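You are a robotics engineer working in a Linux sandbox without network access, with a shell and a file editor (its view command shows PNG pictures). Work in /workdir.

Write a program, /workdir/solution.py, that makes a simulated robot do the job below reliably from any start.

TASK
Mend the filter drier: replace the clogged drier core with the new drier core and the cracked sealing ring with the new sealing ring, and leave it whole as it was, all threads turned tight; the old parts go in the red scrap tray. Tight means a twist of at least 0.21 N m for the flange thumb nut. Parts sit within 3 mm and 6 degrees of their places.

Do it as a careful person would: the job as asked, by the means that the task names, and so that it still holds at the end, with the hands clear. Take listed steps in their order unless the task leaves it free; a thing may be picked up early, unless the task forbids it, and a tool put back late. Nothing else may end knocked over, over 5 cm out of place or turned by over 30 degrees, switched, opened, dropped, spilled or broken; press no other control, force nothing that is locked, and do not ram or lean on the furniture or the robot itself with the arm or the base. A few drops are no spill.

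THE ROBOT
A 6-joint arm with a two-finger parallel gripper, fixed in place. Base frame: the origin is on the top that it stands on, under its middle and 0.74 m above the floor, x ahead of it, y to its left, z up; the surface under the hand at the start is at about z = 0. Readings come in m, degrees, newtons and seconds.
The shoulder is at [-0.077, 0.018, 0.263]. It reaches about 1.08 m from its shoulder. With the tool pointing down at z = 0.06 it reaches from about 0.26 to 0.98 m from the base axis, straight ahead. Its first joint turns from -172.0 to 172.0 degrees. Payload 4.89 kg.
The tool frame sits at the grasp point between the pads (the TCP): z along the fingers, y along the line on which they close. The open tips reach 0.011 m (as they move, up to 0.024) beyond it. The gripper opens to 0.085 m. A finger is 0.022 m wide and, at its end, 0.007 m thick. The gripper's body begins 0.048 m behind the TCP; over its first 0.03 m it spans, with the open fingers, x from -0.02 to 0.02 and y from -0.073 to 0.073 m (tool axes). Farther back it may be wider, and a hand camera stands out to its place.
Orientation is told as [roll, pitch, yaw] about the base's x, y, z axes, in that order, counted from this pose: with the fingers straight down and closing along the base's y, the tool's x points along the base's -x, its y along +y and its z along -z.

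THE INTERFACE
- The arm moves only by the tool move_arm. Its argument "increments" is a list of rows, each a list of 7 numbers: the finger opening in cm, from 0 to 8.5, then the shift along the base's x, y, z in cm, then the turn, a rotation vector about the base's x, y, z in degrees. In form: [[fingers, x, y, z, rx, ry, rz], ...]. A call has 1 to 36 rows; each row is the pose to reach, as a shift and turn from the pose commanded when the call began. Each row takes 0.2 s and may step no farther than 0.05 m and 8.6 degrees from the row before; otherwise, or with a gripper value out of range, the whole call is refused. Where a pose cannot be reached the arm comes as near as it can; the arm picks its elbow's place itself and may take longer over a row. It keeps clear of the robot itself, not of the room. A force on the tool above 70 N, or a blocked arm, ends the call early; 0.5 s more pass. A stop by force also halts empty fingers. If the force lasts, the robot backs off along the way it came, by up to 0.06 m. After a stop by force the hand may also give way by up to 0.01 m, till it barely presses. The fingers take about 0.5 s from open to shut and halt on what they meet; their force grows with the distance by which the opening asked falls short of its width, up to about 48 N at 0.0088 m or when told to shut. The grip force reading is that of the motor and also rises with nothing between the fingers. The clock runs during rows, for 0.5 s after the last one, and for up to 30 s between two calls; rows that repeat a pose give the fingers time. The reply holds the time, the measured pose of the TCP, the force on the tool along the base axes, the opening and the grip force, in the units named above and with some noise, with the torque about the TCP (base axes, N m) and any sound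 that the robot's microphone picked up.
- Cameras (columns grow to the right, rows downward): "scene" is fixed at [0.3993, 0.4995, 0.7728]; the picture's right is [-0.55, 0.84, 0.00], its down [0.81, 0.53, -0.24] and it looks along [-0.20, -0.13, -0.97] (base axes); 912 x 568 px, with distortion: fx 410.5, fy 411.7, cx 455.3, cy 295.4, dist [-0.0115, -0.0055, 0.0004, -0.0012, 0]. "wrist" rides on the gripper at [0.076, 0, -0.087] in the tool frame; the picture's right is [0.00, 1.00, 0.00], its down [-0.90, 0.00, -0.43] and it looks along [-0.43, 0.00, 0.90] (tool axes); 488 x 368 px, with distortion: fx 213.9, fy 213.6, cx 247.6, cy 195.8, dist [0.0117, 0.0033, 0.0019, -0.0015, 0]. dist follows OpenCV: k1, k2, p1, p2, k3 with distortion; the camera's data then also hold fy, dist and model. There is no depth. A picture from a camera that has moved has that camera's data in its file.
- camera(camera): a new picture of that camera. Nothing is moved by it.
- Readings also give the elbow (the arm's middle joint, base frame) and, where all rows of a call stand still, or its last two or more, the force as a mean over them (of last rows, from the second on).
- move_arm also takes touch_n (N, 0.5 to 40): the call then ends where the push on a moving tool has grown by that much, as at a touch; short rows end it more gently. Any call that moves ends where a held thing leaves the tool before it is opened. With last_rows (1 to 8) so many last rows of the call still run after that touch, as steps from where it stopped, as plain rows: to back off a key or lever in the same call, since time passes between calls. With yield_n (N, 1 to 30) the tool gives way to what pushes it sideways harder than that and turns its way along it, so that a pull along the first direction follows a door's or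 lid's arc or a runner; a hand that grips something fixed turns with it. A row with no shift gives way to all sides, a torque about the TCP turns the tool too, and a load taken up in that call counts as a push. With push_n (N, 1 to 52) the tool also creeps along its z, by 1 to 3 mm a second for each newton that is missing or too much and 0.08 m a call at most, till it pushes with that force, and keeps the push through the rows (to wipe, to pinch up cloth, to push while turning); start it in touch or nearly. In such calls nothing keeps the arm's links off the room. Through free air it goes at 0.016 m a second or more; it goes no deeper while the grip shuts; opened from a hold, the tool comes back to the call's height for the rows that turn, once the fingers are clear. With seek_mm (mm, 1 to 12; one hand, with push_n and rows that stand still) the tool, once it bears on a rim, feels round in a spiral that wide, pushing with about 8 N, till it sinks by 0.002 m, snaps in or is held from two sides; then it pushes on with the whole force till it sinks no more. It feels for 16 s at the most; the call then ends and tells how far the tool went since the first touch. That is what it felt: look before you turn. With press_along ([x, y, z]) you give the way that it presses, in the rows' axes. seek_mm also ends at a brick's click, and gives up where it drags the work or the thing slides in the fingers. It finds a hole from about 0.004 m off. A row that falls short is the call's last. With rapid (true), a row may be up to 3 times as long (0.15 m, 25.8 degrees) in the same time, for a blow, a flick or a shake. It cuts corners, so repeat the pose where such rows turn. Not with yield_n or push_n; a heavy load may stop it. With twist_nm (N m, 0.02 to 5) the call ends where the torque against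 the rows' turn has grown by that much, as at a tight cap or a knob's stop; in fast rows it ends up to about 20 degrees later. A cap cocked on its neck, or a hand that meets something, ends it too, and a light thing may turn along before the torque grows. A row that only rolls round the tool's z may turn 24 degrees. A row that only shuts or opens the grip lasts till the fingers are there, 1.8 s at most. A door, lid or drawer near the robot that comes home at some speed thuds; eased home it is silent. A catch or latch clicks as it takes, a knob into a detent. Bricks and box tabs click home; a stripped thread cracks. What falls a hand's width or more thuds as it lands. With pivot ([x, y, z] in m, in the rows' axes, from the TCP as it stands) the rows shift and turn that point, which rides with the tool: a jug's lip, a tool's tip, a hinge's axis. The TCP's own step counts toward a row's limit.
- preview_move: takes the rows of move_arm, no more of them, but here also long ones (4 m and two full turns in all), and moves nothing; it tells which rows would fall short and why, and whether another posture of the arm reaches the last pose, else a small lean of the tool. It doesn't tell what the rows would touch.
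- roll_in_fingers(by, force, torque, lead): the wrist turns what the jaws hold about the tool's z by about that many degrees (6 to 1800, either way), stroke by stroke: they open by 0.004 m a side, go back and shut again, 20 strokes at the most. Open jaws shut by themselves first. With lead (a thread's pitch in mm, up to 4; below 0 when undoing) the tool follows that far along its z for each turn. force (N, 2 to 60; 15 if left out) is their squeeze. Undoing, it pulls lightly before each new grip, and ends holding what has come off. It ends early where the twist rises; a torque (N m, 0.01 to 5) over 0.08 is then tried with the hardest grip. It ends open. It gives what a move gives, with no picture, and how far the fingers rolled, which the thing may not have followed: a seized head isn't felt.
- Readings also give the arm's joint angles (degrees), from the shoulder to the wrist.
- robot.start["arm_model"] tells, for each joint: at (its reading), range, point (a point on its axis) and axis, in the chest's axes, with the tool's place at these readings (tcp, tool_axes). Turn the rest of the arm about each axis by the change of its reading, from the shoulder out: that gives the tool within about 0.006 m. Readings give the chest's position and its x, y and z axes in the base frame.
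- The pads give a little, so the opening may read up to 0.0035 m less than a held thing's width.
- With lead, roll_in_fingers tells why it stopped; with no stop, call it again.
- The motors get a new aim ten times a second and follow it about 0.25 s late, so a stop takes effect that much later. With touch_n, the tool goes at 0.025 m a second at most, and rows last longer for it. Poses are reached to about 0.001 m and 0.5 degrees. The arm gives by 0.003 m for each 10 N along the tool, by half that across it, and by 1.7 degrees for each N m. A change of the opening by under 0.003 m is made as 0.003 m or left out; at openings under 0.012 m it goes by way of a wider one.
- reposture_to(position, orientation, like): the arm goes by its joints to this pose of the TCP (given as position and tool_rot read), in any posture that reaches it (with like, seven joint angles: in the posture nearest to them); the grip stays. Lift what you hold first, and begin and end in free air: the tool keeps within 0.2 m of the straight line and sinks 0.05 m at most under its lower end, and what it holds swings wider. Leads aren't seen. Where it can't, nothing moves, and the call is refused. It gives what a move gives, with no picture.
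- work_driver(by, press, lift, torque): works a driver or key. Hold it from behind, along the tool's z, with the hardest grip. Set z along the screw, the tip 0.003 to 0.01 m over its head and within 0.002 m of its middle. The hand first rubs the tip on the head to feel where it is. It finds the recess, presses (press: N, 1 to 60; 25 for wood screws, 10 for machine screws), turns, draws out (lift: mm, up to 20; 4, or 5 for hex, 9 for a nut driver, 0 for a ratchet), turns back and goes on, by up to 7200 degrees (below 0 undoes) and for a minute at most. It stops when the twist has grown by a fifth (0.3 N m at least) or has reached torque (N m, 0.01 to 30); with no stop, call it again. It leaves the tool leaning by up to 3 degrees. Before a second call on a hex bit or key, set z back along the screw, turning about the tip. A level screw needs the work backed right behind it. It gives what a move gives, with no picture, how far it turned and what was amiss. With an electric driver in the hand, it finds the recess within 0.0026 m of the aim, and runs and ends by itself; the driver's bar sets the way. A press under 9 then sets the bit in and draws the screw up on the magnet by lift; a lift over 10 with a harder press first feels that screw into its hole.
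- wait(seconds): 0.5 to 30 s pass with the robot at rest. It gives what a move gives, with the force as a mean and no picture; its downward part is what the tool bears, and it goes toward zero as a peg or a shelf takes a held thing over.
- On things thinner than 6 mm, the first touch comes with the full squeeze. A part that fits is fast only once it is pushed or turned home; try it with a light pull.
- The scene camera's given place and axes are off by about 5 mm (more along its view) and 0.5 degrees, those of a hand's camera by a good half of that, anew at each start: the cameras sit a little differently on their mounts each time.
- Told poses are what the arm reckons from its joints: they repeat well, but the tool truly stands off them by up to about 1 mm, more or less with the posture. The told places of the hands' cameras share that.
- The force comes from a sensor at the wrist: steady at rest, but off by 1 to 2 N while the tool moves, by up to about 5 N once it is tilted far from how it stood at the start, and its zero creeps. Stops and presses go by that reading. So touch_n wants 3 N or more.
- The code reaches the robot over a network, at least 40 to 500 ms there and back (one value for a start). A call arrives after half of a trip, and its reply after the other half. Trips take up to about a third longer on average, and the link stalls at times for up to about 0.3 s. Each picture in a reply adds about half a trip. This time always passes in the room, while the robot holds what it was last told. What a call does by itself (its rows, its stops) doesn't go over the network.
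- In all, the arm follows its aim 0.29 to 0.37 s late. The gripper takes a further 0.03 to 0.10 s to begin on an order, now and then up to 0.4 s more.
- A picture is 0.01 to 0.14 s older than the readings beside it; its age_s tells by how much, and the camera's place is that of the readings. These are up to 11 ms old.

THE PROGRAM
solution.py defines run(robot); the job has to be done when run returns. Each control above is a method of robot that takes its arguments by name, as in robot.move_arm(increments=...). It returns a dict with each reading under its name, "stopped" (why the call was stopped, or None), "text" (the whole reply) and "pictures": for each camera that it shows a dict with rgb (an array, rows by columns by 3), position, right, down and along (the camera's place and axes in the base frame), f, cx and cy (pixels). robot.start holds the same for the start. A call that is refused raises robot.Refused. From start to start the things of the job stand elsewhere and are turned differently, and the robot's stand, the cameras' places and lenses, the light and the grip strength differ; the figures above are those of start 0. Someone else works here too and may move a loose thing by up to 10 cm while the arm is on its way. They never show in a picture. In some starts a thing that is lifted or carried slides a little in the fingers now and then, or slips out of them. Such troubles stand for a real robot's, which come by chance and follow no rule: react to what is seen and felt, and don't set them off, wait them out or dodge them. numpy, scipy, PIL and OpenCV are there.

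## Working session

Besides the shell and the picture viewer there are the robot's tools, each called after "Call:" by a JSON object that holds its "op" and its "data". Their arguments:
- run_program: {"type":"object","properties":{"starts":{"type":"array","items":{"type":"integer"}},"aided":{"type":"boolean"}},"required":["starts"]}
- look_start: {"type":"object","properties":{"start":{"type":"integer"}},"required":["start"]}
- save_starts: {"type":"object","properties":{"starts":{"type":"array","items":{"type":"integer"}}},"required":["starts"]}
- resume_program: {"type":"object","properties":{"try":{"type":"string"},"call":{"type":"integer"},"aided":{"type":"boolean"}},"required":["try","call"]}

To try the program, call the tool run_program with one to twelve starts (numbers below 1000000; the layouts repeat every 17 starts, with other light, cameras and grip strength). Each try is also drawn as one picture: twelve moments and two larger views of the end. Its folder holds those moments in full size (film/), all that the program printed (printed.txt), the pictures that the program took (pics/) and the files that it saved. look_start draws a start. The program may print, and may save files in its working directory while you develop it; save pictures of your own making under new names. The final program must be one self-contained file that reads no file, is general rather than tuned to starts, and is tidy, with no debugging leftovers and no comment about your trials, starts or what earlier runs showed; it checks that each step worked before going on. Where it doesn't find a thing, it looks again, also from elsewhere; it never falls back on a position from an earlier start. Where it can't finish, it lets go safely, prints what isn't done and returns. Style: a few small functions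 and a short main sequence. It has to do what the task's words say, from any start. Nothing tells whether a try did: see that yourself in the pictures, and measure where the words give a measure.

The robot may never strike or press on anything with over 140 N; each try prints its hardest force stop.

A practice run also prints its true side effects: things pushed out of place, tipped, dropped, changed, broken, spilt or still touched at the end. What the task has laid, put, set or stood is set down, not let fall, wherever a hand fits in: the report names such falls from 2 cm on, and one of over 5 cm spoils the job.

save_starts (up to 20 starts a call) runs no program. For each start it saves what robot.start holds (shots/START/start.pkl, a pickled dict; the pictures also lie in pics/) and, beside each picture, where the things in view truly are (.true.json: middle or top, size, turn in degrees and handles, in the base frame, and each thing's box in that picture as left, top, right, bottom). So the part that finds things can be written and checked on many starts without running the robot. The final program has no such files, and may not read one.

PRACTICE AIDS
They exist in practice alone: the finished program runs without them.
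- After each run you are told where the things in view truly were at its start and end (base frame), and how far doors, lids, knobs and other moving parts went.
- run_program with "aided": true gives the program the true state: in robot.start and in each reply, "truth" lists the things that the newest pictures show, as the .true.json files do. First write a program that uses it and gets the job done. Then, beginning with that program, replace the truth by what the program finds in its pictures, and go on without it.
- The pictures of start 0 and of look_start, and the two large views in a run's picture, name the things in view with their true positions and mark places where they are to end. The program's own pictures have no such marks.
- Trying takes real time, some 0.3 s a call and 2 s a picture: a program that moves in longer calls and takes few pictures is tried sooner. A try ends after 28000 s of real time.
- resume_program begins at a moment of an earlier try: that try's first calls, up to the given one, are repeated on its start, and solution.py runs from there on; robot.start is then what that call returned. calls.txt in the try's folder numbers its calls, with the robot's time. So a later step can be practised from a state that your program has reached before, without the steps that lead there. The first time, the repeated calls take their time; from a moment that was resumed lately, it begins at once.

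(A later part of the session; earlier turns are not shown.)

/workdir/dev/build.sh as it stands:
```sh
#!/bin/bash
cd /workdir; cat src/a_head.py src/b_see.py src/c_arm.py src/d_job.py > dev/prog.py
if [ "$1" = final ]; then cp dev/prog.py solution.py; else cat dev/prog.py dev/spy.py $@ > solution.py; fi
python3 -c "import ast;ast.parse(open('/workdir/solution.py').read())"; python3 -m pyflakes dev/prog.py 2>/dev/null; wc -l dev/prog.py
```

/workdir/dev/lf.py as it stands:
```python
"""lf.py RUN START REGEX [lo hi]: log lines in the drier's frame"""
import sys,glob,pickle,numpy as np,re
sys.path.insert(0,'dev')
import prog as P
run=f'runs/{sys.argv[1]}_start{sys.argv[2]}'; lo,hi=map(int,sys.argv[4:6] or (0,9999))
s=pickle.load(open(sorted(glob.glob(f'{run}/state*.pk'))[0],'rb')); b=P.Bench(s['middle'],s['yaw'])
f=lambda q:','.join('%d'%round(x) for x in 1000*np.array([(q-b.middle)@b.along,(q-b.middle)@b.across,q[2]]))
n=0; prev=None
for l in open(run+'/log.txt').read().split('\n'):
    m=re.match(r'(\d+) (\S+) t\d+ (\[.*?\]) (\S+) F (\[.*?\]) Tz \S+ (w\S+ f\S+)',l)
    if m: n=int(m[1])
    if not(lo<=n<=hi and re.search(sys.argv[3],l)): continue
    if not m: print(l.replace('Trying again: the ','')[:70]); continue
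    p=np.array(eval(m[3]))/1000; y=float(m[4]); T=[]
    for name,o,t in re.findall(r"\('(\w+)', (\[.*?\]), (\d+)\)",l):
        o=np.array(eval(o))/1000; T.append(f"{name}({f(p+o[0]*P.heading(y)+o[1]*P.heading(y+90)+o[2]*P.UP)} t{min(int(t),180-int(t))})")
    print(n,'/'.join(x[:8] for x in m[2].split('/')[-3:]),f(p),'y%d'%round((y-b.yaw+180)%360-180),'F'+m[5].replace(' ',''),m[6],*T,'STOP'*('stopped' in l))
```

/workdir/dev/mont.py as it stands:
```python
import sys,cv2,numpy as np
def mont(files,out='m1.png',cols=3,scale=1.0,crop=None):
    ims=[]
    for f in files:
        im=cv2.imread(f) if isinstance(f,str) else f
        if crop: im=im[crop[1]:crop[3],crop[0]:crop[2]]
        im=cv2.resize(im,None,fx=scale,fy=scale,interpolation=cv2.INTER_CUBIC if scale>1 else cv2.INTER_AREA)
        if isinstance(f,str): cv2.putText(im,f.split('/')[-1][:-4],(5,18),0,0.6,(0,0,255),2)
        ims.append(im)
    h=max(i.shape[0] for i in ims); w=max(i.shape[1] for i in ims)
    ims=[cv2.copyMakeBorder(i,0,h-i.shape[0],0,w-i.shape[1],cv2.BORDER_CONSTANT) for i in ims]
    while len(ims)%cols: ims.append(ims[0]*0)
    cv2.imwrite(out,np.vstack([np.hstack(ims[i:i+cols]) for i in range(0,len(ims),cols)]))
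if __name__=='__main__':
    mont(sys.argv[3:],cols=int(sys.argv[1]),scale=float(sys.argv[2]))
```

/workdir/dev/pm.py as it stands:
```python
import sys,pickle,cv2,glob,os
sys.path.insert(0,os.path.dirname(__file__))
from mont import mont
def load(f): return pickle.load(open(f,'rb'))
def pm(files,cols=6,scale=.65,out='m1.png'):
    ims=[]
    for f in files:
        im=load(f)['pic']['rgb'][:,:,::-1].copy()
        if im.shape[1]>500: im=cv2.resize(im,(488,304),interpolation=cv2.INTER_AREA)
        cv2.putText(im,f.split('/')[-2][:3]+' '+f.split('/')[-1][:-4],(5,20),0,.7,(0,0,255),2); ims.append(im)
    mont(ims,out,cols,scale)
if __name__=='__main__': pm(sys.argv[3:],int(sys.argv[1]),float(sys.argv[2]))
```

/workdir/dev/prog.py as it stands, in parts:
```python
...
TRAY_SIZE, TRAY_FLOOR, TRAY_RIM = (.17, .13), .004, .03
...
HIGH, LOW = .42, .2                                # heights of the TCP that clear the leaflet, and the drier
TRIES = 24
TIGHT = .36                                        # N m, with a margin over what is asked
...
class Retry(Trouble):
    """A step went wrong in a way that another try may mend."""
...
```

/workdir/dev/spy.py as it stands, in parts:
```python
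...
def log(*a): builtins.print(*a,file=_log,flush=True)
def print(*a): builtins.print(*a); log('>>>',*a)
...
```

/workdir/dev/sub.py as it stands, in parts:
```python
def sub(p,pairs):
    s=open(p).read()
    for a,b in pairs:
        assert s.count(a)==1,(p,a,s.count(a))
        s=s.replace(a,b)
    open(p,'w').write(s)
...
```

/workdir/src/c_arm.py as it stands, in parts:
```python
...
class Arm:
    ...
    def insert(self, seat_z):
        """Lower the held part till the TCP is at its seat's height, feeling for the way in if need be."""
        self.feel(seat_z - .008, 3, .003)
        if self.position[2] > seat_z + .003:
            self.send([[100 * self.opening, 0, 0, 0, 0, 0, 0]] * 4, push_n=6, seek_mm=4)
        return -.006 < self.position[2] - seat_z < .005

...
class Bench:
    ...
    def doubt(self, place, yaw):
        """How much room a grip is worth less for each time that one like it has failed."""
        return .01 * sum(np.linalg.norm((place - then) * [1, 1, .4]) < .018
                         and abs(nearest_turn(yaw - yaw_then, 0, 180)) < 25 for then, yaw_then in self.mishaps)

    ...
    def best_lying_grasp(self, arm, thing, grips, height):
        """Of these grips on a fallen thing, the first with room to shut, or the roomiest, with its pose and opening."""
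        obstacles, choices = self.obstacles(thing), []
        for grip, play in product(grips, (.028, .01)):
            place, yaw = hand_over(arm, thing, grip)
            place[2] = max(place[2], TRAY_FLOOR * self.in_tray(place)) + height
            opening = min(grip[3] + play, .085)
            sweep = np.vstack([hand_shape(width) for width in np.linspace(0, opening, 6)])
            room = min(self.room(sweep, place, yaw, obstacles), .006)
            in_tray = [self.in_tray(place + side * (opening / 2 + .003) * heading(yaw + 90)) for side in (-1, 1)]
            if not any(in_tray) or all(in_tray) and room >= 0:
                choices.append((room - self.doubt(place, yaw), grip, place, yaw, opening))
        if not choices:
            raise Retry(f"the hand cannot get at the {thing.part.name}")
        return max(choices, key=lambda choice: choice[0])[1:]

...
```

```bash
cd /workdir && python3 dev/lf.py 078 553 'grip|>>>|out of|insert' | cut -c1-130; grep tighten runs/078_start553/log.txt | grep -o 'Tz \S*' | tr '\n' ' '; dev/build.sh dev/p6.py
```

```text
18 lift_fal/grip/feel -124,-304,32 y-25 F[0,-2,0] w56.0 f0 STOP
19 lift_fal/grip/fingers -124,-304,34 y-25 F[0,-2,2] w23.2 f36 
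29 quarter_/grip/feel -27,-131,24 y-4 F[-1,0,3] w52.0 f0 
30 quarter_/grip/fingers -27,-131,24 y-4 F[-1,0,3] w28.1 f35 
41 quarter_/grip/feel -20,-132,24 y-4 F[-1,0,3] w52.0 f0 
42 quarter_/grip/fingers -20,-132,24 y-4 F[-2,0,3] w27.5 f35 
>>> thumb nut had to be put right.
63 pick_up/grip/feel -32,-131,27 y150 F[0,0,1] w40.0 f0 
64 pick_up/grip/fingers -32,-131,27 y150 F[0,0,2] w30.1 f35 
69 start_nu/insert/feel 56,0,92 y180 F[0,0,1] w30.1 f35 STOP
70 fit_nut/start_nu/insert 56,-1,85 y180 F[-1,2,4] w30.1 f35 STOP
>>> Not done: take the near nut off, take the far nut off, take the sh
Tz 0.02 Tz 0.01 Tz 0.03 Tz 0.01 Tz 0.12 Tz 0.06 Tz -0.04 Tz -0.05 Tz 0.13 Tz 0.23 Tz 0.3 Tz 0.35 Tz 0.39 Tz 0.01 1284 dev/prog.py
```

Call:
{"op": "run_program", "data": {"starts": [562,563,564,565,566,568,572,576,577,578], "aided": true}}

```text
start 562: the program ran to its end; ended at 807 s after 292 calls; force stops 0; side effects: none; picture: runs/079_start562/film.png
truly, at the start (base frame, m): new drier core middle [0.113, 0.394, 0.038], turned 25.0 degrees; new sealing ring middle [0.175, 0.665, 0.004], turned 100.0 degrees; drier shell middle [0.22, 0.54, 0.103], turned 90.0 degrees; flange thumb nut middle [0.22, 0.484, 0.058], turned 90.0 degrees; flange thumb nut middle [0.22, 0.596, 0.058], turned 90.0 degrees; scrap top [0.22, 0.8, 0.004], turned 90.0 degrees; drier leaflet middle [-0.144, 0.54, 0.243], turned 90.0 degrees; red scrap tray middle [0.22, 0.8, 0.015], turned 90.0 degrees
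truly, at the end (base frame, m): new drier core middle [0.113, 0.394, 0.038], turned 25.0 degrees; new sealing ring middle [0.175, 0.665, 0.004], turned 100.0 degrees; drier shell middle [0.035, 0.534, 0.029], turned 90.0 degrees; flange thumb nut middle [0.279, 0.41, 0.008], turned -51.0 degrees; flange thumb nut middle [0.28, 0.67, 0.008], turned 4.0 degrees; clogged drier core middle [0.219, 0.841, 0.042], turned 45.0 degrees; cracked sealing ring middle [0.22, 0.762, 0.008], turned 91.0 degrees; scrap top [0.217, 0.8, 0.004], turned 90.0 degrees; drier leaflet middle [-0.144, 0.54, 0.243], turned 90.0 degrees; red scrap tray middle [0.217, 0.8, 0.015], turned 90.0 degrees
Trying again: TEST drop shell.
Trying again: TEST drop clogged core.
Trying again: the clogged core had to be put right.
Trying again: TEST drop clogged core.
Trying again: TEST drop cracked ring.
Trying again: TEST drop cracked ring.
Trying again: the cracked ring slipped.
Done: the drier is mended and the old parts are in the tray.

start 563: the program ran to its end; ended at 959 s after 374 calls; force stops 0; side effects: none; picture: runs/079_start563/film.png
truly, at the start (base frame, m): new drier core middle [0.11, 0.72, 0.038], turned 1.0 degrees; new sealing ring middle [0.31, 0.449, 0.004], turned -85.0 degrees; drier shell middle [0.22, 0.59, 0.103], turned 90.0 degrees; flange thumb nut middle [0.22, 0.534, 0.058], turned 90.0 degrees; flange thumb nut middle [0.22, 0.646, 0.058], turned 90.0 degrees; scrap top [0.22, 0.85, 0.004], turned 90.0 degrees; drier leaflet middle [-0.144, 0.59, 0.243], turned 90.0 degrees
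truly, at the end (base frame, m): new drier core middle [0.11, 0.72, 0.038], turned 1.0 degrees; new sealing ring middle [0.31, 0.449, 0.004], turned -85.0 degrees; drier shell middle [0.036, 0.555, 0.029], turned 105.0 degrees; flange thumb nut middle [0.16, 0.46, 0.008], turned -130.0 degrees; flange thumb nut middle [0.29, 0.71, 0.008], turned -4.0 degrees; clogged drier core middle [0.219, 0.878, 0.042], turned -59.0 degrees; cracked sealing ring middle [0.218, 0.806, 0.008], turned 133.0 degrees; scrap top [0.22, 0.843, 0.004], turned 89.0 degrees; drier leaflet middle [-0.144, 0.59, 0.243], turned 90.0 degrees; red scrap tray middle [0.22, 0.843, 0.015], turned 89.0 degrees
Trying again: TEST drop shell.
Trying again: the shell slipped.
Trying again: TEST drop clogged core.
Trying again: the clogged core had to be put right.
Trying again: TEST drop clogged core.
Trying again: the clogged core had to be put right.
Trying again: the cracked ring slipped.
Trying again: TEST drop cracked ring.
Trying again: the cracked ring slipped.
Trying again: TEST drop cracked ring.
Done: the drier is mended and the old parts are in the tray.

start 564: the program ran to its end; ended at 1058 s after 423 calls; force stops 0; side effects: none; picture: runs/079_start564/film.png
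truly, at the start (base frame, m): new drier core middle [0.524, 0.031, 0.038], turned 130.0 degrees; new sealing ring middle [0.391, -0.194, 0.004], turned -51.0 degrees; drier shell middle [0.615, -0.219, 0.103], turned -45.0 degrees; flange thumb nut middle [0.576, -0.179, 0.058], turned -45.0 degrees; flange thumb nut middle [0.655, -0.259, 0.058], turned -45.0 degrees; cracked sealing ring middle [0.615, -0.219, 0.04], turned -45.0 degrees; scrap top [0.799, -0.403, 0.004], turned -45.0 degrees
truly, at the end (base frame, m): new drier core middle [0.524, 0.031, 0.038], turned 130.0 degrees; new sealing ring middle [0.391, -0.194, 0.004], turned -51.0 degrees; drier shell middle [0.764, -0.068, 0.065], turned -45.0 degrees; flange thumb nut middle [0.566, -0.085, 0.008], turned 107.0 degrees; flange thumb nut middle [0.665, -0.353, 0.008], turned 153.0 degrees; clogged drier core middle [0.819, -0.431, 0.042], turned -59.0 degrees; cracked sealing ring middle [0.767, -0.378, 0.008], turned -34.0 degrees; scrap top [0.792, -0.405, 0.004], turned -44.0 degrees; drier leaflet middle [0.872, 0.038, 0.243], turned -45.0 degrees; red scrap tray middle [0.792, -0.405, 0.015], turned -44.0 degrees
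Trying again: TEST drop shell.
Trying again: TEST drop clogged core.
Trying again: the clogged core had to be put right.
Trying again: TEST drop clogged core.
Trying again: the clogged core was not gripped.
Trying again: the hand cannot get at the clogged core.
Trying again: the clogged core had to be put right.
Trying again: the cracked ring slipped.
Trying again: TEST drop cracked ring.
Trying again: TEST drop cracked ring.
Trying again: the cracked ring has moved.
Trying again: the cracked ring was not gripped.
Done: the drier is mended and the old parts are in the tray.

start 565: the program ran to its end; ended at 1073 s after 429 calls; force stops 0; side effects: none; picture: runs/079_start565/film.png
truly, at the start (base frame, m): new drier core middle [0.558, -0.041, 0.038], turned 5.0 degrees; new sealing ring middle [0.541, -0.275, 0.004], turned 27.0 degrees; drier shell middle [0.615, -0.219, 0.103], turned -45.0 degrees; flange thumb nut middle [0.576, -0.18, 0.058], turned -45.0 degrees; flange thumb nut middle [0.655, -0.259, 0.058], turned -45.0 degrees; cracked sealing ring middle [0.615, -0.219, 0.04], turned -45.0 degrees; scrap top [0.799, -0.403, 0.004], turned -45.0 degrees
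truly, at the end (base frame, m): new drier core middle [0.558, -0.041, 0.038], turned 5.0 degrees; new sealing ring middle [0.541, -0.275, 0.004], turned 27.0 degrees; drier shell middle [0.735, -0.086, 0.059], turned -84.0 degrees; flange thumb nut middle [0.481, -0.17, 0.008], turned 173.0 degrees; flange thumb nut middle [0.651, -0.354, 0.008], turned 33.0 degrees; clogged drier core middle [0.823, -0.434, 0.042], turned -154.0 degrees; cracked sealing ring middle [0.771, -0.377, 0.008], turned -44.0 degrees; scrap top [0.798, -0.406, 0.004], turned -46.0 degrees; drier leaflet middle [0.872, 0.038, 0.243], turned -45.0 degrees; red scrap tray middle [0.798, -0.406, 0.015], turned -46.0 degrees
Trying again: TEST drop shell.
Trying again: TEST drop clogged core.
Trying again: the clogged core had to be put right.
Trying again: TEST drop clogged core.
Trying again: the clogged core is not where it was.
Trying again: the lying clogged core was not gripped.
Trying again: the clogged core had to be put right.
Trying again: the clogged core had to be put right.
Trying again: TEST drop cracked ring.
Trying again: TEST drop cracked ring.
Done: the drier is mended and the old parts are in the tray.

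start 566: the program ran to its end; ended at 841 s after 329 calls; force stops 0; side effects: none; picture: runs/079_start566/film.png
truly, at the start (base frame, m): new drier core middle [0.245, 0.713, 0.038], turned 121.0 degrees; new sealing ring middle [0.357, 0.615, 0.004], turned 154.0 degrees; drier shell middle [0.17, 0.59, 0.103], turned 90.0 degrees; flange thumb nut middle [0.17, 0.534, 0.058], turned 90.0 degrees; flange thumb nut middle [0.17, 0.646, 0.058], turned 90.0 degrees; scrap top [0.17, 0.85, 0.004], turned 90.0 degrees; drier leaflet middle [-0.194, 0.59, 0.243], turned 90.0 degrees
truly, at the end (base frame, m): new drier core middle [0.245, 0.713, 0.038], turned 121.0 degrees; new sealing ring middle [0.357, 0.615, 0.004], turned 154.0 degrees; drier shell middle [-0.046, 0.617, 0.059], turned 94.0 degrees; flange thumb nut middle [0.229, 0.46, 0.008], turned -50.0 degrees; flange thumb nut middle [0.101, 0.71, 0.008], turned -59.0 degrees; clogged drier core middle [0.167, 0.892, 0.042], turned -103.0 degrees; cracked sealing ring middle [0.162, 0.815, 0.008], turned 44.0 degrees; scrap top [0.166, 0.853, 0.004], turned 90.0 degrees; drier leaflet middle [-0.194, 0.59, 0.243], turned 90.0 degrees; red scrap tray middle [0.166, 0.853, 0.015], turned 90.0 degrees
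Trying again: TEST drop shell.
Trying again: TEST drop clogged core.
Trying again: TEST drop clogged core.
Trying again: the clogged core had to be put right.
Trying again: TEST drop cracked ring.
Trying again: the cracked ring has moved.
Trying again: the cracked ring was not gripped.
Trying again: TEST drop cracked ring.
Done: the drier is mended and the old parts are in the tray.

start 568: the program ran to its end; ended at 973 s after 333 calls; force stops 0; side effects: none; picture: runs/079_start568/film.png
truly, at the start (base frame, m): new drier core middle [0.535, 0.033, 0.038], turned 52.0 degrees; new sealing ring middle [0.346, -0.185, 0.004], turned -106.0 degrees; drier shell middle [0.615, -0.219, 0.103], turned -45.0 degrees; flange thumb nut middle [0.576, -0.179, 0.058], turned -45.0 degrees; flange thumb nut middle [0.655, -0.259, 0.058], turned -45.0 degrees; scrap top [0.799, -0.403, 0.004], turned -45.0 degrees; drier leaflet middle [0.87, 0.04, 0.243], turned -45.0 degrees
truly, at the end (base frame, m): new drier core middle [0.535, 0.033, 0.038], turned 52.0 degrees; new sealing ring middle [0.346, -0.185, 0.004], turned -106.0 degrees; drier shell middle [0.489, -0.347, 0.059], turned -45.0 degrees; flange thumb nut middle [0.566, -0.084, 0.008], turned 64.0 degrees; flange thumb nut middle [0.75, -0.255, 0.008], turned -17.0 degrees; clogged drier core middle [0.826, -0.424, 0.042], turned 159.0 degrees; cracked sealing ring middle [0.773, -0.373, 0.008], turned -73.0 degrees; scrap top [0.8, -0.399, 0.004], turned -45.0 degrees; drier leaflet middle [0.87, 0.04, 0.243], turned -45.0 degrees; red scrap tray middle [0.8, -0.399, 0.015], turned -45.0 degrees
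Trying again: TEST drop shell.
Trying again: TEST drop clogged core.
Trying again: the clogged core had to be put right.
Trying again: TEST drop clogged core.
Trying again: the cracked ring slipped.
Trying again: the cracked ring slipped.
Trying again: TEST drop cracked ring.
Trying again: TEST drop cracked ring.
Done: the drier is mended and the old parts are in the tray.

start 572: the program ran to its end; ended at 1060 s after 430 calls; force stops 0; side effects: none; picture: runs/079_start572/film.png
truly, at the start (base frame, m): new drier core middle [0.449, 0.035, 0.038], turned -163.0 degrees; new sealing ring middle [0.517, -0.395, 0.004], turned 1.0 degrees; drier shell middle [0.615, -0.219, 0.103], turned -45.0 degrees; flange thumb nut middle [0.576, -0.179, 0.058], turned -45.0 degrees; flange thumb nut middle [0.655, -0.259, 0.058], turned -45.0 degrees; cracked sealing ring middle [0.615, -0.219, 0.04], turned -45.0 degrees; scrap top [0.799, -0.403, 0.004], turned -45.0 degrees
truly, at the end (base frame, m): new drier core middle [0.449, 0.035, 0.038], turned -163.0 degrees; new sealing ring middle [0.517, -0.395, 0.004], turned 1.0 degrees; drier shell middle [0.752, -0.086, 0.059], turned -46.0 degrees; flange thumb nut middle [0.48, -0.17, 0.008], turned 175.0 degrees; flange thumb nut middle [0.748, -0.268, 0.008], turned 38.0 degrees; clogged drier core middle [0.737, -0.401, 0.035], turned -114.0 degrees; cracked sealing ring middle [0.822, -0.427, 0.008], turned -93.0 degrees; scrap top [0.795, -0.403, 0.004], turned -44.0 degrees; red scrap tray middle [0.795, -0.403, 0.015], turned -44.0 degrees
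Trying again: TEST drop shell.
Trying again: TEST drop clogged core.
Trying again: the hand cannot get at the clogged core.
Trying again: the hand cannot get at the clogged core.
Trying again: the hand cannot get at the clogged core.
Trying again: the hand cannot get at the clogged core.
Trying again: the hand cannot get at the clogged core.
Trying again: the hand cannot get at the clogged core.
Trying again: the hand cannot get at the clogged core.
Trying again: TEST drop cracked ring.
Trying again: TEST drop cracked ring.
Not done: scrap the clogged core.

start 576: the program ran to its end; ended at 805 s after 282 calls; force stops 0; side effects: none; picture: runs/079_start576/film.png
truly, at the start (base frame, m): new drier core middle [0.354, 0.277, 0.038], turned 43.0 degrees; new sealing ring middle [0.269, 0.319, 0.004], turned 20.0 degrees; drier shell middle [0.502, 0.332, 0.103], turned 45.0 degrees; flange thumb nut middle [0.462, 0.293, 0.058], turned 45.0 degrees; flange thumb nut middle [0.542, 0.372, 0.058], turned 45.0 degrees; scrap top [0.686, 0.516, 0.004], turned 45.0 degrees; drier leaflet middle [0.245, 0.59, 0.243], turned 45.0 degrees
truly, at the end (base frame, m): new drier core middle [0.354, 0.277, 0.038], turned 43.0 degrees; new sealing ring middle [0.269, 0.319, 0.004], turned 20.0 degrees; drier shell middle [0.617, 0.217, 0.059], turned 48.0 degrees; flange thumb nut middle [0.453, 0.198, 0.008], turned -96.0 degrees; flange thumb nut middle [0.538, 0.466, 0.008], turned -103.0 degrees; clogged drier core middle [0.717, 0.548, 0.042], turned -60.0 degrees; cracked sealing ring middle [0.664, 0.496, 0.008], turned 45.0 degrees; scrap top [0.69, 0.52, 0.004], turned 45.0 degrees; drier leaflet middle [0.245, 0.59, 0.243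], turned 45.0 degrees; red scrap tray middle [0.69, 0.52, 0.015], turned 45.0 degrees
Trying again: TEST drop shell.
Trying again: TEST drop clogged core.
Trying again: TEST drop clogged core.
Trying again: the clogged core had to be put right.
Trying again: TEST drop cracked ring.
Trying again: TEST drop cracked ring.
Done: the drier is mended and the old parts are in the tray.

start 577: the program ran to its end; ended at 994 s after 367 calls; force stops 0; side effects: none; picture: runs/079_start577/film.png
truly, at the start (base frame, m): new drier core middle [0.333, -0.414, 0.038], turned -4.0 degrees; new sealing ring middle [0.412, -0.725, 0.004], turned 127.0 degrees; drier shell middle [0.28, -0.59, 0.103], turned -90.0 degrees; flange thumb nut middle [0.28, -0.534, 0.058], turned -90.0 degrees; flange thumb nut middle [0.28, -0.646, 0.058], turned -90.0 degrees; scrap top [0.28, -0.85, 0.004], turned -90.0 degrees
truly, at the end (base frame, m): new drier core middle [0.333, -0.414, 0.038], turned -4.0 degrees; new sealing ring middle [0.412, -0.725, 0.004], turned 127.0 degrees; drier shell middle [0.497, -0.587, 0.059], turned -90.0 degrees; flange thumb nut middle [0.224, -0.46, 0.008], turned 131.0 degrees; flange thumb nut middle [0.21, -0.71, 0.008], turned -73.0 degrees; clogged drier core middle [0.294, -0.89, 0.042], turned -91.0 degrees; cracked sealing ring middle [0.297, -0.814, 0.008], turned -90.0 degrees; scrap top [0.296, -0.856, 0.004], turned -91.0 degrees; drier leaflet middle [0.643, -0.59, 0.243], turned -90.0 degrees; red scrap tray middle [0.296, -0.856, 0.015], turned -91.0 degrees
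Trying again: TEST drop shell.
Trying again: TEST drop clogged core.
Trying again: the clogged core had to be put right.
Trying again: TEST drop clogged core.
Trying again: the clogged core had to be put right.
Trying again: TEST drop cracked ring.
Trying again: the cracked ring has moved.
Trying again: the cracked ring was not gripped.
Trying again: TEST drop cracked ring.
Done: the drier is mended and the old parts are in the tray.

start 578: the program ran to its end; ended at 840 s after 335 calls; force stops 0; side effects: none; picture: runs/079_start578/film.png
truly, at the start (base frame, m): new drier core middle [0.262, 0.361, 0.038], turned 111.0 degrees; new sealing ring middle [0.019, 0.611, 0.004], turned 176.0 degrees; drier shell middle [0.17, 0.59, 0.103], turned 90.0 degrees; flange thumb nut middle [0.17, 0.534, 0.058], turned 90.0 degrees; flange thumb nut middle [0.17, 0.646, 0.058], turned 90.0 degrees; scrap top [0.17, 0.85, 0.004], turned 90.0 degrees
truly, at the end (base frame, m): new drier core middle [0.262, 0.361, 0.038], turned 111.0 degrees; new sealing ring middle [0.019, 0.611, 0.004], turned 176.0 degrees; drier shell middle [0.312, 0.596, 0.059], turned 84.0 degrees; flange thumb nut middle [0.11, 0.459, 0.008], turned 73.0 degrees; flange thumb nut middle [0.11, 0.72, 0.008], turned -59.0 degrees; clogged drier core middle [0.177, 0.885, 0.042], turned -179.0 degrees; cracked sealing ring middle [0.177, 0.809, 0.008], turned 102.0 degrees; scrap top [0.176, 0.848, 0.004], turned 91.0 degrees; drier leaflet middle [-0.194, 0.59, 0.243], turned 90.0 degrees; red scrap tray middle [0.176, 0.848, 0.015], turned 91.0 degrees
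Trying again: the thumb nut slipped.
Trying again: TEST drop shell.
Trying again: TEST drop clogged core.
Trying again: the clogged core had to be put right.
Trying again: TEST drop clogged core.
Trying again: the clogged core had to be put right.
Trying again: TEST drop cracked ring.
Trying again: TEST drop cracked ring.
Done: the drier is mended and the old parts are in the tray.
```

```bash
cd /workdir && for s in 562 563 564 568; do echo == $s; python3 dev/lf.py 079 $s '.' | grep -v SHOT | grep -B3 'cracked ring slipped' | cut -c1-120; done; echo; python3 dev/lf.py 079 572 'SHOT.*(down|flat)|>>>|!!!' 100 260 | cut -c1-100 | head -16
```

```text
== 562
262 pick_up/grip/feel 222,7,33 y0 F[0,0,0] w20.3 f0 ring(222,32,8 t0) 
263 pick_up/grip/fingers 222,7,32 y0 F[0,0,0] w9.7 f16 ring(222,30,8 t0) 
264 travel/rise/move 222,6,88 y0 F[0,1,-1] w4.7 f0 STOP
>>> cracked ring slipped.
== 563
290 grip_on_/grip/feel 0,0,57 y0 F[-1,0,0] w65.5 f0 ring(0,0,40 t0) 
291 grip_on_/grip/fingers 0,0,58 y0 F[-1,0,1] w55.3 f41 ring(0,0,40 t0) 
292 scrap_ri/move 0,0,102 y0 F[0,0,0] w24.0 f0 ring(-1,-1,44 t9) STOP
>>> cracked ring slipped.
--
323 pick_up/grip/feel 225,-1,32 y0 F[0,-1,0] w20.8 f0 ring(226,23,8 t0) tray(253,-1,15 t0) 
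324 pick_up/grip/fingers 225,-1,32 y0 F[-1,-1,0] w9.5 f19 ring(224,22,8 t0) tray(253,-1,15 t0) 
325 travel/rise/move 225,-1,88 y0 F[-1,0,-1] w5.5 f0 STOP
>>> cracked ring slipped.
== 564
314 grip_on_/grip/feel 0,0,57 y0 F[0,0,0] w65.5 f0 ring(-1,0,40 t0) 
315 grip_on_/grip/fingers 0,0,57 y0 F[-1,0,0] w55.1 f48 ring(-1,0,40 t0) 
316 scrap_ri/move 0,0,102 y0 F[0,0,0] w24.1 f0 ring(0,3,46 t13) STOP
>>> cracked ring slipped.
== 568
242 grip_on_/grip/feel 0,0,58 y0 F[1,1,0] w65.1 f0 ring(0,0,40 t0) 
243 grip_on_/grip/fingers 0,0,58 y0 F[1,0,0] w55.2 f36 ring(0,0,40 t0) 
244 scrap_ri/move 0,1,104 y0 F[0,0,0] w24.5 f0 ring(0,3,46 t13) STOP
>>> cracked ring slipped.
--
256 grip_on_/grip/feel 1,-3,57 y0 F[0,0,0] w65.7 f0 ring(0,0,40 t0) 
257 grip_on_/grip/fingers 1,-1,58 y0 F[4,3,1] w55.2 f37 ring(-1,-1,40 t0) 
258 scrap_ri/move 1,-3,104 y0 F[0,0,-1] w24.5 f0 ring(1,-4,46 t14) STOP
>>> cracked ring slipped.

!!! dropping clogged core [-62.  30.  -0.] 9.450145256269721
>>> Trying again: TEST drop clogged core.
147 SHOT scrap_core/take/pick_up/stand_up/look_down_on
149 SHOT scrap_core/take/pick_up/stand_up/look_down_on
>>> hand cannot get at the clogged core.
178 SHOT scrap_core/take/pick_up/lay_flat
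180 SHOT scrap_core/take/pick_up/lay_flat
182 SHOT scrap_core/take/pick_up/lay_flat
>>> hand cannot get at the clogged core.
209 SHOT scrap_core/take/pick_up/stand_up/look_down_on
211 SHOT scrap_core/take/pick_up/stand_up/look_down_on
>>> hand cannot get at the clogged core.
239 SHOT scrap_core/take/pick_up/stand_up/look_down_on
241 SHOT scrap_core/take/pick_up/stand_up/look_down_on
>>> hand cannot get at the clogged core.
```

```bash
cd /workdir && python3 - <<'E'
import glob,re,collections
C=collections.defaultdict(lambda:[0,0])
for f in sorted(glob.glob('runs/0[4-7]*_start*/log.txt')):
    L=open(f).read().split('\n'); held=None; forced=False
    for l in L:
        m=re.match(r'\d+ (\S+)/grip/fingers .* w(\S+) f(\d+)',l)
        if m and int(m[3])>8:
            p=m[1].split('/'); held=p[0]+':'+p[-1]; C[held][0]+=1; forced=False
        if l.startswith('!!!'): forced=True
        if l.startswith('>>>') and 'slipped' in l and held and not forced: C[held][1]+=1; held=None
for k,v in sorted(C.items()): 
    if v[0]>15: print(k,v)
E
python3 dev/pm.py 4 .66 runs/079_start572/p14[9]* runs/079_start572/p178* runs/079_start572/p18[02]*
```

```text
fit_core:pick_up [53, 0]
fit_nut:pick_up [91, 2]
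fit_nut:quarter_turn [26, 1]
fit_ring:pick_up [85, 7]
fit_shell:lift_fallen [19, 3]
fit_shell:pick_up [57, 1]
scrap_core:grip_on_drier [99, 0]
scrap_core:lift_fallen [21, 0]
scrap_core:pick_up [62, 1]
scrap_core:quarter_turn [47, 2]
scrap_core:stand_up [30, 2]
scrap_ring:grip_on_drier [113, 11]
scrap_ring:lift_fallen [30, 8]
scrap_ring:pick_up [101, 4]
take_nut_off:take_nut_off [191, 3]
take_shell_off:grip_on_drier [100, 3]
```

View /workdir/m1.png

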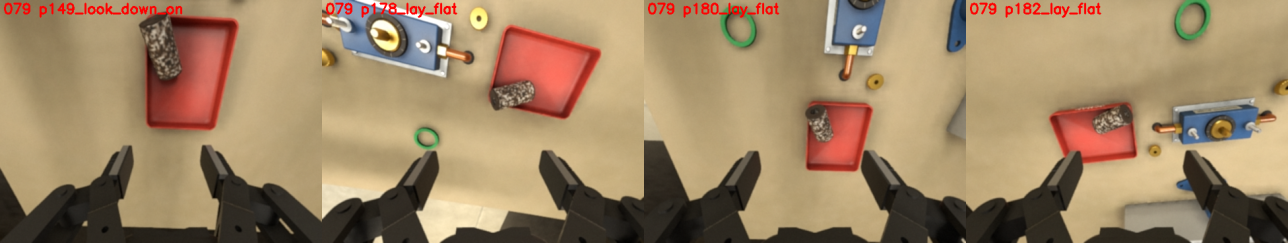

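```bash
cd /workdir && python3 - <<'E'
import sys; sys.path.insert(0,'dev')
from sub import sub, between
sub('src/c_arm.py',[
("""            if not any(in_tray) or all(in_tray) and room >= 0:
                choices.append((room - self.doubt(place, yaw), grip, place, yaw, opening))
        if not choices:
            raise Retry(f"the hand cannot get at the {thing.part.name}")
""","""            if any(in_tray) and (room < 0 or not all(in_tray)):      # a poor grip, with the tips above the wall
                place[2], room = max(place[2], TRAY_RIM + .026), -.015
            choices.append((room - self.doubt(place, yaw), grip, place, yaw, opening))
""")])
E
python3 dev/lf.py 079 572 'let_go' 100 146 | cut -c1-80
```

```text
100 let_go/release/fingers 0,124,211 y0 F[0,0,0] w85.3 f0 
101 let_go/fingers 0,124,211 y0 F[0,0,0] w60.5 f0 
120 let_go/release/fingers 232,-22,176 y5 F[0,0,0] w60.5 f0 
121 let_go/rise/move 232,-22,200 y5 F[-1,0,0] w60.5 f0 
122 let_go/fingers 232,-22,200 y5 F[0,0,0] w60.5 f0 
```

```bash
cd /workdir && python3 dev/resume2.py 1 079:572:122 && dev/build.sh dev/state.py; sed -i 's/^TRIES = 24/TRIES = 8/' solution.py
```

```text
079:572:122 487.1 scrap the clogged core
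1283 dev/prog.py
```

Call:
{"op": "resume_program", "data": {"try": "079_start572", "call": 122, "aided": true}}

```text
start 572: the program ran to its end; ended at 659 s after 85 calls; force stops 0; side effects: none; picture: runs/080_start572/film.png
truly, at the start (base frame, m): new drier core middle [0.449, 0.035, 0.038], turned -163.0 degrees; new sealing ring middle [0.517, -0.395, 0.004], turned 1.0 degrees; drier shell middle [0.615, -0.219, 0.103], turned -45.0 degrees; flange thumb nut middle [0.576, -0.179, 0.058], turned -45.0 degrees; flange thumb nut middle [0.655, -0.259, 0.058], turned -45.0 degrees; cracked sealing ring middle [0.615, -0.219, 0.04], turned -45.0 degrees; scrap top [0.799, -0.403, 0.004], turned -45.0 degrees
truly, at the end (base frame, m): new drier core middle [0.449, 0.035, 0.038], turned -163.0 degrees; new sealing ring middle [0.517, -0.395, 0.004], turned 1.0 degrees; drier shell middle [0.752, -0.086, 0.059], turned -46.0 degrees; flange thumb nut middle [0.48, -0.17, 0.008], turned 175.0 degrees; flange thumb nut middle [0.748, -0.268, 0.008], turned 38.0 degrees; clogged drier core middle [0.819, -0.43, 0.042], turned -109.0 degrees; cracked sealing ring middle [0.615, -0.219, 0.04], turned -45.0 degrees; scrap top [0.794, -0.404, 0.004], turned -44.0 degrees; drier leaflet middle [0.872, 0.038, 0.243], turned -45.0 degrees; red scrap tray middle [0.794, -0.404, 0.015], turned -44.0 degrees
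Trying again: the clogged core had to be put right.
Not done: take the near nut off, take the far nut off, take the shell off, scrap the cracked ring, fit the new ring, fit the new core, fit the shell, tighten the far nut, tighten the near nut.
```

```bash
cd /workdir && rm -rf src_v6 && cp -r src src_v6 && dev/build.sh final && awk 'length>120{print FILENAME": "FNR}' solution.py; python3 - <<'E'
import ast,re
s=open('/workdir/solution.py').read(); t=ast.parse(s); names=set()
for n in ast.walk(t):
    if isinstance(n,(ast.FunctionDef,ast.ClassDef)): names.add(n.name)
    elif isinstance(n,ast.Name) and isinstance(n.ctx,ast.Store): names.add(n.id)
    elif isinstance(n,ast.alias): names.add(n.asname or n.name)
    elif isinstance(n,ast.Attribute) and isinstance(n.ctx,ast.Store): names.add(n.attr)
print([n for n in names if len(re.findall(r'\b'+n+r'\b',s))<2])
for f in ast.walk(t):
    if isinstance(f,ast.FunctionDef):
        st={n.id for n in ast.walk(f) if isinstance(n,ast.Name) and isinstance(n.ctx,ast.Store)}|{a.arg for a in f.args.args}
        ld={n.id for n in ast.walk(f) if isinstance(n,ast.Name) and isinstance(n.ctx,ast.Load)}
        u=st-ld-{'_','self'}
        if u: print(f.name,u)
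E
```

```text
1283 dev/prog.py
['run']
```

Call:
{"op": "run_program", "data": {"starts": [3000,3001,3002,3003,3004,3005,3006,3007,3008,3009,3010,3011]}}

```text
start 3000: the program ran to its end; ended at 1034 s after 340 calls; force stops 0; side effects: none; picture: runs/081_start3000/film.png
truly, at the start (base frame, m): new drier core middle [0.299, 0.362, 0.038], turned 174.0 degrees; new sealing ring middle [0.071, 0.396, 0.004], turned -91.0 degrees; drier shell middle [0.22, 0.54, 0.103], turned 90.0 degrees; flange thumb nut middle [0.22, 0.484, 0.058], turned 90.0 degrees; flange thumb nut middle [0.22, 0.596, 0.058], turned 90.0 degrees; scrap top [0.22, 0.8, 0.004], turned 90.0 degrees; drier leaflet middle [-0.14, 0.542, 0.243], turned 92.0 degrees
truly, at the end (base frame, m): drier shell middle [0.22, 0.541, 0.103], turned 90.0 degrees; flange thumb nut middle [0.22, 0.484, 0.058], turned -32.0 degrees; flange thumb nut middle [0.22, 0.596, 0.058], turned -24.0 degrees; clogged drier core middle [0.22, 0.84, 0.042], turned 90.0 degrees; cracked sealing ring middle [0.22, 0.762, 0.008], turned 90.0 degrees; scrap top [0.22, 0.8, 0.004], turned 90.0 degrees; drier leaflet middle [-0.14, 0.542, 0.243], turned 92.0 degrees; red scrap tray middle [0.22, 0.8, 0.015], turned 90.0 degrees
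Trying again: the thumb nut slipped.
Trying again: the thumb nut had to be put right.
Done: the drier is mended and the old parts are in the tray.

start 3001: the program ran to its end; ended at 1153 s after 350 calls; force stops 0; side effects: none; picture: runs/081_start3001/film.png
truly, at the start (base frame, m): new drier core middle [0.3, -0.419, 0.038], turned 22.0 degrees; new sealing ring middle [0.306, -0.302, 0.004], turned -102.0 degrees; drier shell middle [0.28, -0.59, 0.103], turned -90.0 degrees; flange thumb nut middle [0.28, -0.534, 0.058], turned -90.0 degrees; flange thumb nut middle [0.28, -0.646, 0.058], turned -90.0 degrees; scrap top [0.28, -0.85, 0.004], turned -90.0 degrees
truly, at the end (base frame, m): drier shell middle [0.281, -0.59, 0.103], turned -90.0 degrees; flange thumb nut middle [0.28, -0.534, 0.058], turned 137.0 degrees; flange thumb nut middle [0.28, -0.646, 0.058], turned 1.0 degrees; clogged drier core middle [0.28, -0.878, 0.042], turned -90.0 degrees; cracked sealing ring middle [0.278, -0.812, 0.008], turned -90.0 degrees; scrap top [0.28, -0.85, 0.004], turned -90.0 degrees; drier leaflet middle [0.644, -0.59, 0.243], turned -90.0 degrees; red scrap tray middle [0.28, -0.85, 0.015], turned -90.0 degrees
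Trying again: the new core slipped.
Trying again: the new core had to be put right.
Done: the drier is mended and the old parts are in the tray.

start 3002: the program ran to its end; ended at 1162 s after 323 calls; force stops 0; side effects: none; picture: runs/081_start3002/film.png
truly, at the start (base frame, m): new drier core middle [0.459, -0.488, 0.038], turned 164.0 degrees; new sealing ring middle [0.414, -0.334, 0.004], turned -111.0 degrees; drier shell middle [0.28, -0.59, 0.103], turned -90.0 degrees; flange thumb nut middle [0.28, -0.534, 0.058], turned -90.0 degrees; flange thumb nut middle [0.28, -0.646, 0.058], turned -90.0 degrees; scrap top [0.28, -0.85, 0.004], turned -90.0 degrees
truly, at the end (base frame, m): drier shell middle [0.28, -0.589, 0.103], turned -90.0 degrees; flange thumb nut middle [0.28, -0.534, 0.058], turned 59.0 degrees; flange thumb nut middle [0.28, -0.646, 0.058], turned -140.0 degrees; clogged drier core middle [0.28, -0.877, 0.042], turned -90.0 degrees; cracked sealing ring middle [0.283, -0.809, 0.008], turned -90.0 degrees; scrap top [0.28, -0.85, 0.004], turned -90.0 degrees; drier leaflet middle [0.643, -0.59, 0.243], turned -90.0 degrees; red scrap tray middle [0.28, -0.85, 0.015], turned -90.0 degrees
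Trying again: the shell does not go onto its studs.
Done: the drier is mended and the old parts are in the tray.

start 3003: the program ran to its end; ended at 1015 s after 315 calls; force stops 0; side effects: none; picture: runs/081_start3003/film.png
truly, at the start (base frame, m): new drier core middle [0.449, 0.035, 0.038], turned -163.0 degrees; new sealing ring middle [0.517, -0.395, 0.004], turned 1.0 degrees; drier shell middle [0.615, -0.219, 0.103], turned -45.0 degrees; flange thumb nut middle [0.576, -0.179, 0.058], turned -45.0 degrees; flange thumb nut middle [0.655, -0.259, 0.058], turned -45.0 degrees; scrap top [0.799, -0.403, 0.004], turned -45.0 degrees; drier leaflet middle [0.872, 0.038, 0.243], turned -45.0 degrees
truly, at the end (base frame, m): drier shell middle [0.616, -0.219, 0.103], turned -45.0 degrees; flange thumb nut middle [0.576, -0.179, 0.058], turned 130.0 degrees; flange thumb nut middle [0.655, -0.259, 0.058], turned 39.0 degrees; clogged drier core middle [0.826, -0.427, 0.042], turned -45.0 degrees; cracked sealing ring middle [0.776, -0.38, 0.008], turned -45.0 degrees; scrap top [0.799, -0.403, 0.004], turned -45.0 degrees; drier leaflet middle [0.872, 0.038, 0.243], turned -45.0 degrees; red scrap tray middle [0.799, -0.403, 0.015], turned -45.0 degrees
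Trying again: the shell has moved.
Done: the drier is mended and the old parts are in the tray.

start 3004: the program ran to its end; ended at 973 s after 312 calls; force stops 0; side effects: none; picture: runs/081_start3004/film.png
truly, at the start (base frame, m): new drier core middle [0.012, 0.477, 0.038], turned -160.0 degrees; new sealing ring middle [0.291, 0.524, 0.004], turned 2.0 degrees; drier shell middle [0.17, 0.54, 0.103], turned 90.0 degrees; flange thumb nut middle [0.17, 0.484, 0.058], turned 90.0 degrees; flange thumb nut middle [0.17, 0.596, 0.058], turned 90.0 degrees; scrap top [0.17, 0.8, 0.004], turned 90.0 degrees; red scrap tray middle [0.17, 0.8, 0.015], turned 90.0 degrees
truly, at the end (base frame, m): drier shell middle [0.169, 0.54, 0.103], turned 90.0 degrees; flange thumb nut middle [0.17, 0.484, 0.058], turned -74.0 degrees; flange thumb nut middle [0.17, 0.596, 0.058], turned -86.0 degrees; clogged drier core middle [0.172, 0.841, 0.042], turned 90.0 degrees; cracked sealing ring middle [0.171, 0.763, 0.008], turned 90.0 degrees; scrap top [0.17, 0.8, 0.004], turned 90.0 degrees; drier leaflet middle [-0.194, 0.54, 0.243], turned 90.0 degrees; red scrap tray middle [0.17, 0.8, 0.015], turned 90.0 degrees
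Done: the drier is mended and the old parts are in the tray.

start 3005: the program ran to its end; ended at 1017 s after 299 calls; force stops 0; side effects: none; picture: runs/081_start3005/film.png
truly, at the start (base frame, m): new drier core middle [0.271, -0.395, 0.038], turned -151.0 degrees; new sealing ring middle [0.111, -0.59, 0.004], turned 173.0 degrees; drier shell middle [0.28, -0.59, 0.103], turned -90.0 degrees; flange thumb nut middle [0.28, -0.534, 0.058], turned -90.0 degrees; flange thumb nut middle [0.28, -0.646, 0.058], turned -90.0 degrees; scrap top [0.28, -0.85, 0.004], turned -90.0 degrees
truly, at the end (base frame, m): drier shell middle [0.279, -0.59, 0.103], turned -90.0 degrees; flange thumb nut middle [0.28, -0.534, 0.058], turned -30.0 degrees; flange thumb nut middle [0.28, -0.646, 0.058], turned 159.0 degrees; clogged drier core middle [0.282, -0.877, 0.042], turned -90.0 degrees; cracked sealing ring middle [0.281, -0.808, 0.008], turned -90.0 degrees; scrap top [0.28, -0.85, 0.004], turned -90.0 degrees; drier leaflet middle [0.643, -0.59, 0.243], turned -90.0 degrees; red scrap tray middle [0.28, -0.85, 0.015], turned -90.0 degrees
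Done: the drier is mended and the old parts are in the tray.

start 3006: the program ran to its end; ended at 937 s after 284 calls; force stops 0; side effects: none; picture: runs/081_start3006/film.png
truly, at the start (base frame, m): new drier core middle [0.266, 0.396, 0.038], turned 37.0 degrees; new sealing ring middle [0.169, 0.33, 0.004], turned -84.0 degrees; drier shell middle [0.17, 0.49, 0.103], turned 90.0 degrees; flange thumb nut middle [0.17, 0.434, 0.058], turned 90.0 degrees; flange thumb nut middle [0.17, 0.546, 0.058], turned 90.0 degrees; scrap top [0.17, 0.75, 0.004], turned 90.0 degrees
truly, at the end (base frame, m): drier shell middle [0.17, 0.49, 0.103], turned 89.0 degrees; flange thumb nut middle [0.17, 0.434, 0.058], turned -156.0 degrees; flange thumb nut middle [0.17, 0.546, 0.058], turned -68.0 degrees; clogged drier core middle [0.171, 0.788, 0.042], turned 90.0 degrees; cracked sealing ring middle [0.17, 0.71, 0.008], turned 90.0 degrees; scrap top [0.17, 0.75, 0.004], turned 90.0 degrees; drier leaflet middle [-0.181, 0.488, 0.243], turned 90.0 degrees; red scrap tray middle [0.17, 0.75, 0.015], turned 90.0 degrees
Done: the drier is mended and the old parts are in the tray.

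start 3007: the program ran to its end; ended at 1056 s after 364 calls; force stops 0; side effects: none; picture: runs/081_start3007/film.png
truly, at the start (base frame, m): new drier core middle [0.354, 0.277, 0.038], turned 43.0 degrees; new sealing ring middle [0.269, 0.319, 0.004], turned 20.0 degrees; drier shell middle [0.502, 0.333, 0.103], turned 45.0 degrees; flange thumb nut middle [0.462, 0.293, 0.058], turned 45.0 degrees; flange thumb nut middle [0.541, 0.372, 0.058], turned 45.0 degrees; scrap top [0.686, 0.516, 0.004], turned 45.0 degrees; drier leaflet middle [0.245, 0.59, 0.243], turned 45.0 degrees; red scrap tray middle [0.686, 0.516, 0.015], turned 45.0 degrees
truly, at the end (base frame, m): drier shell middle [0.501, 0.332, 0.103], turned 45.0 degrees; flange thumb nut middle [0.462, 0.293, 0.058], turned -121.0 degrees; flange thumb nut middle [0.541, 0.372, 0.058], turned -62.0 degrees; clogged drier core middle [0.712, 0.543, 0.042], turned 45.0 degrees; cracked sealing ring middle [0.659, 0.491, 0.008], turned 45.0 degrees; scrap top [0.686, 0.517, 0.004], turned 45.0 degrees; drier leaflet middle [0.245, 0.59, 0.243], turned 45.0 degrees; red scrap tray middle [0.686, 0.517, 0.015], turned 45.0 degrees
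Trying again: the shell slipped.
Trying again: the thumb nut slipped.
Trying again: the thumb nut had to be put right.
Done: the drier is mended and the old parts are in the tray.

start 3008: the program ran to its end; ended at 1004 s after 292 calls; force stops 0; side effects: none; picture: runs/081_start3008/film.png
truly, at the start (base frame, m): new drier core middle [0.333, -0.414, 0.038], turned -4.0 degrees; new sealing ring middle [0.412, -0.725, 0.004], turned 127.0 degrees; drier shell middle [0.28, -0.59, 0.103], turned -90.0 degrees; flange thumb nut middle [0.28, -0.534, 0.058], turned -90.0 degrees; flange thumb nut middle [0.28, -0.646, 0.058], turned -90.0 degrees; scrap top [0.28, -0.85, 0.004], turned -90.0 degrees; drier leaflet middle [0.644, -0.59, 0.243], turned -90.0 degrees
truly, at the end (base frame, m): drier shell middle [0.28, -0.59, 0.103], turned -90.0 degrees; flange thumb nut middle [0.28, -0.534, 0.058], turned 102.0 degrees; flange thumb nut middle [0.28, -0.646, 0.058], turned 31.0 degrees; clogged drier core middle [0.282, -0.877, 0.042], turned -90.0 degrees; cracked sealing ring middle [0.278, -0.808, 0.008], turned -90.0 degrees; scrap top [0.28, -0.85, 0.004], turned -90.0 degrees; drier leaflet middle [0.644, -0.59, 0.243], turned -90.0 degrees; red scrap tray middle [0.28, -0.85, 0.015], turned -90.0 degrees
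Trying again: the thumb nut has moved.
Done: the drier is mended and the old parts are in the tray.

start 3009: the program ran to its end; ended at 1005 s after 308 calls; force stops 0; side effects: none; picture: runs/081_start3009/film.png
truly, at the start (base frame, m): new drier core middle [0.262, 0.361, 0.038], turned 111.0 degrees; new sealing ring middle [0.019, 0.611, 0.004], turned 176.0 degrees; drier shell middle [0.17, 0.59, 0.103], turned 90.0 degrees; flange thumb nut middle [0.17, 0.534, 0.058], turned 90.0 degrees; flange thumb nut middle [0.17, 0.646, 0.058], turned 90.0 degrees; scrap top [0.17, 0.85, 0.004], turned 90.0 degrees; drier leaflet middle [-0.194, 0.59, 0.243], turned 90.0 degrees
truly, at the end (base frame, m): drier shell middle [0.17, 0.59, 0.103], turned 90.0 degrees; flange thumb nut middle [0.17, 0.534, 0.058], turned -94.0 degrees; flange thumb nut middle [0.17, 0.646, 0.058], turned -17.0 degrees; clogged drier core middle [0.17, 0.888, 0.042], turned 90.0 degrees; cracked sealing ring middle [0.17, 0.811, 0.008], turned 90.0 degrees; scrap top [0.17, 0.85, 0.004], turned 90.0 degrees; drier leaflet middle [-0.194, 0.59, 0.243], turned 90.0 degrees; red scrap tray middle [0.17, 0.85, 0.015], turned 90.0 degrees
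Trying again: the thumb nut has moved.
Done: the drier is mended and the old parts are in the tray.

start 3010: the program ran to its end; ended at 1031 s after 292 calls; force stops 0; side effects: none; picture: runs/081_start3010/film.png
truly, at the start (base frame, m): new drier core middle [0.113, 0.394, 0.038], turned 25.0 degrees; new sealing ring middle [0.175, 0.665, 0.004], turned 100.0 degrees; drier shell middle [0.22, 0.54, 0.103], turned 90.0 degrees; flange thumb nut middle [0.22, 0.484, 0.058], turned 90.0 degrees; flange thumb nut middle [0.22, 0.596, 0.058], turned 90.0 degrees; scrap top [0.22, 0.8, 0.004], turned 90.0 degrees; drier leaflet middle [-0.144, 0.54, 0.243], turned 90.0 degrees
truly, at the end (base frame, m): drier shell middle [0.22, 0.541, 0.103], turned 90.0 degrees; flange thumb nut middle [0.22, 0.484, 0.058], turned -32.0 degrees; flange thumb nut middle [0.22, 0.596, 0.058], turned -25.0 degrees; clogged drier core middle [0.217, 0.84, 0.042], turned 90.0 degrees; cracked sealing ring middle [0.222, 0.768, 0.008], turned 90.0 degrees; scrap top [0.22, 0.8, 0.004], turned 90.0 degrees; drier leaflet middle [-0.144, 0.54, 0.243], turned 90.0 degrees; red scrap tray middle [0.22, 0.8, 0.015], turned 90.0 degrees
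Done: the drier is mended and the old parts are in the tray.

start 3011: the program ran to its end; ended at 990 s after 294 calls; force stops 0; side effects: none; picture: runs/081_start3011/film.png
truly, at the start (base frame, m): new drier core middle [0.11, 0.72, 0.038], turned 1.0 degrees; new sealing ring middle [0.31, 0.449, 0.004], turned -85.0 degrees; drier shell middle [0.22, 0.59, 0.103], turned 90.0 degrees; flange thumb nut middle [0.22, 0.534, 0.058], turned 90.0 degrees; flange thumb nut middle [0.22, 0.646, 0.058], turned 90.0 degrees; scrap top [0.22, 0.85, 0.004], turned 90.0 degrees; drier leaflet middle [-0.144, 0.59, 0.243], turned 90.0 degrees
truly, at the end (base frame, m): drier shell middle [0.22, 0.59, 0.103], turned 91.0 degrees; flange thumb nut middle [0.22, 0.534, 0.058], turned -24.0 degrees; flange thumb nut middle [0.22, 0.646, 0.058], turned -78.0 degrees; clogged drier core middle [0.218, 0.888, 0.042], turned 90.0 degrees; cracked sealing ring middle [0.22, 0.812, 0.008], turned 90.0 degrees; scrap top [0.22, 0.85, 0.004], turned 90.0 degrees; drier leaflet middle [-0.144, 0.59, 0.243], turned 90.0 degrees; red scrap tray middle [0.22, 0.85, 0.015], turned 90.0 degrees
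Done: the drier is mended and the old parts are in the tray.
```

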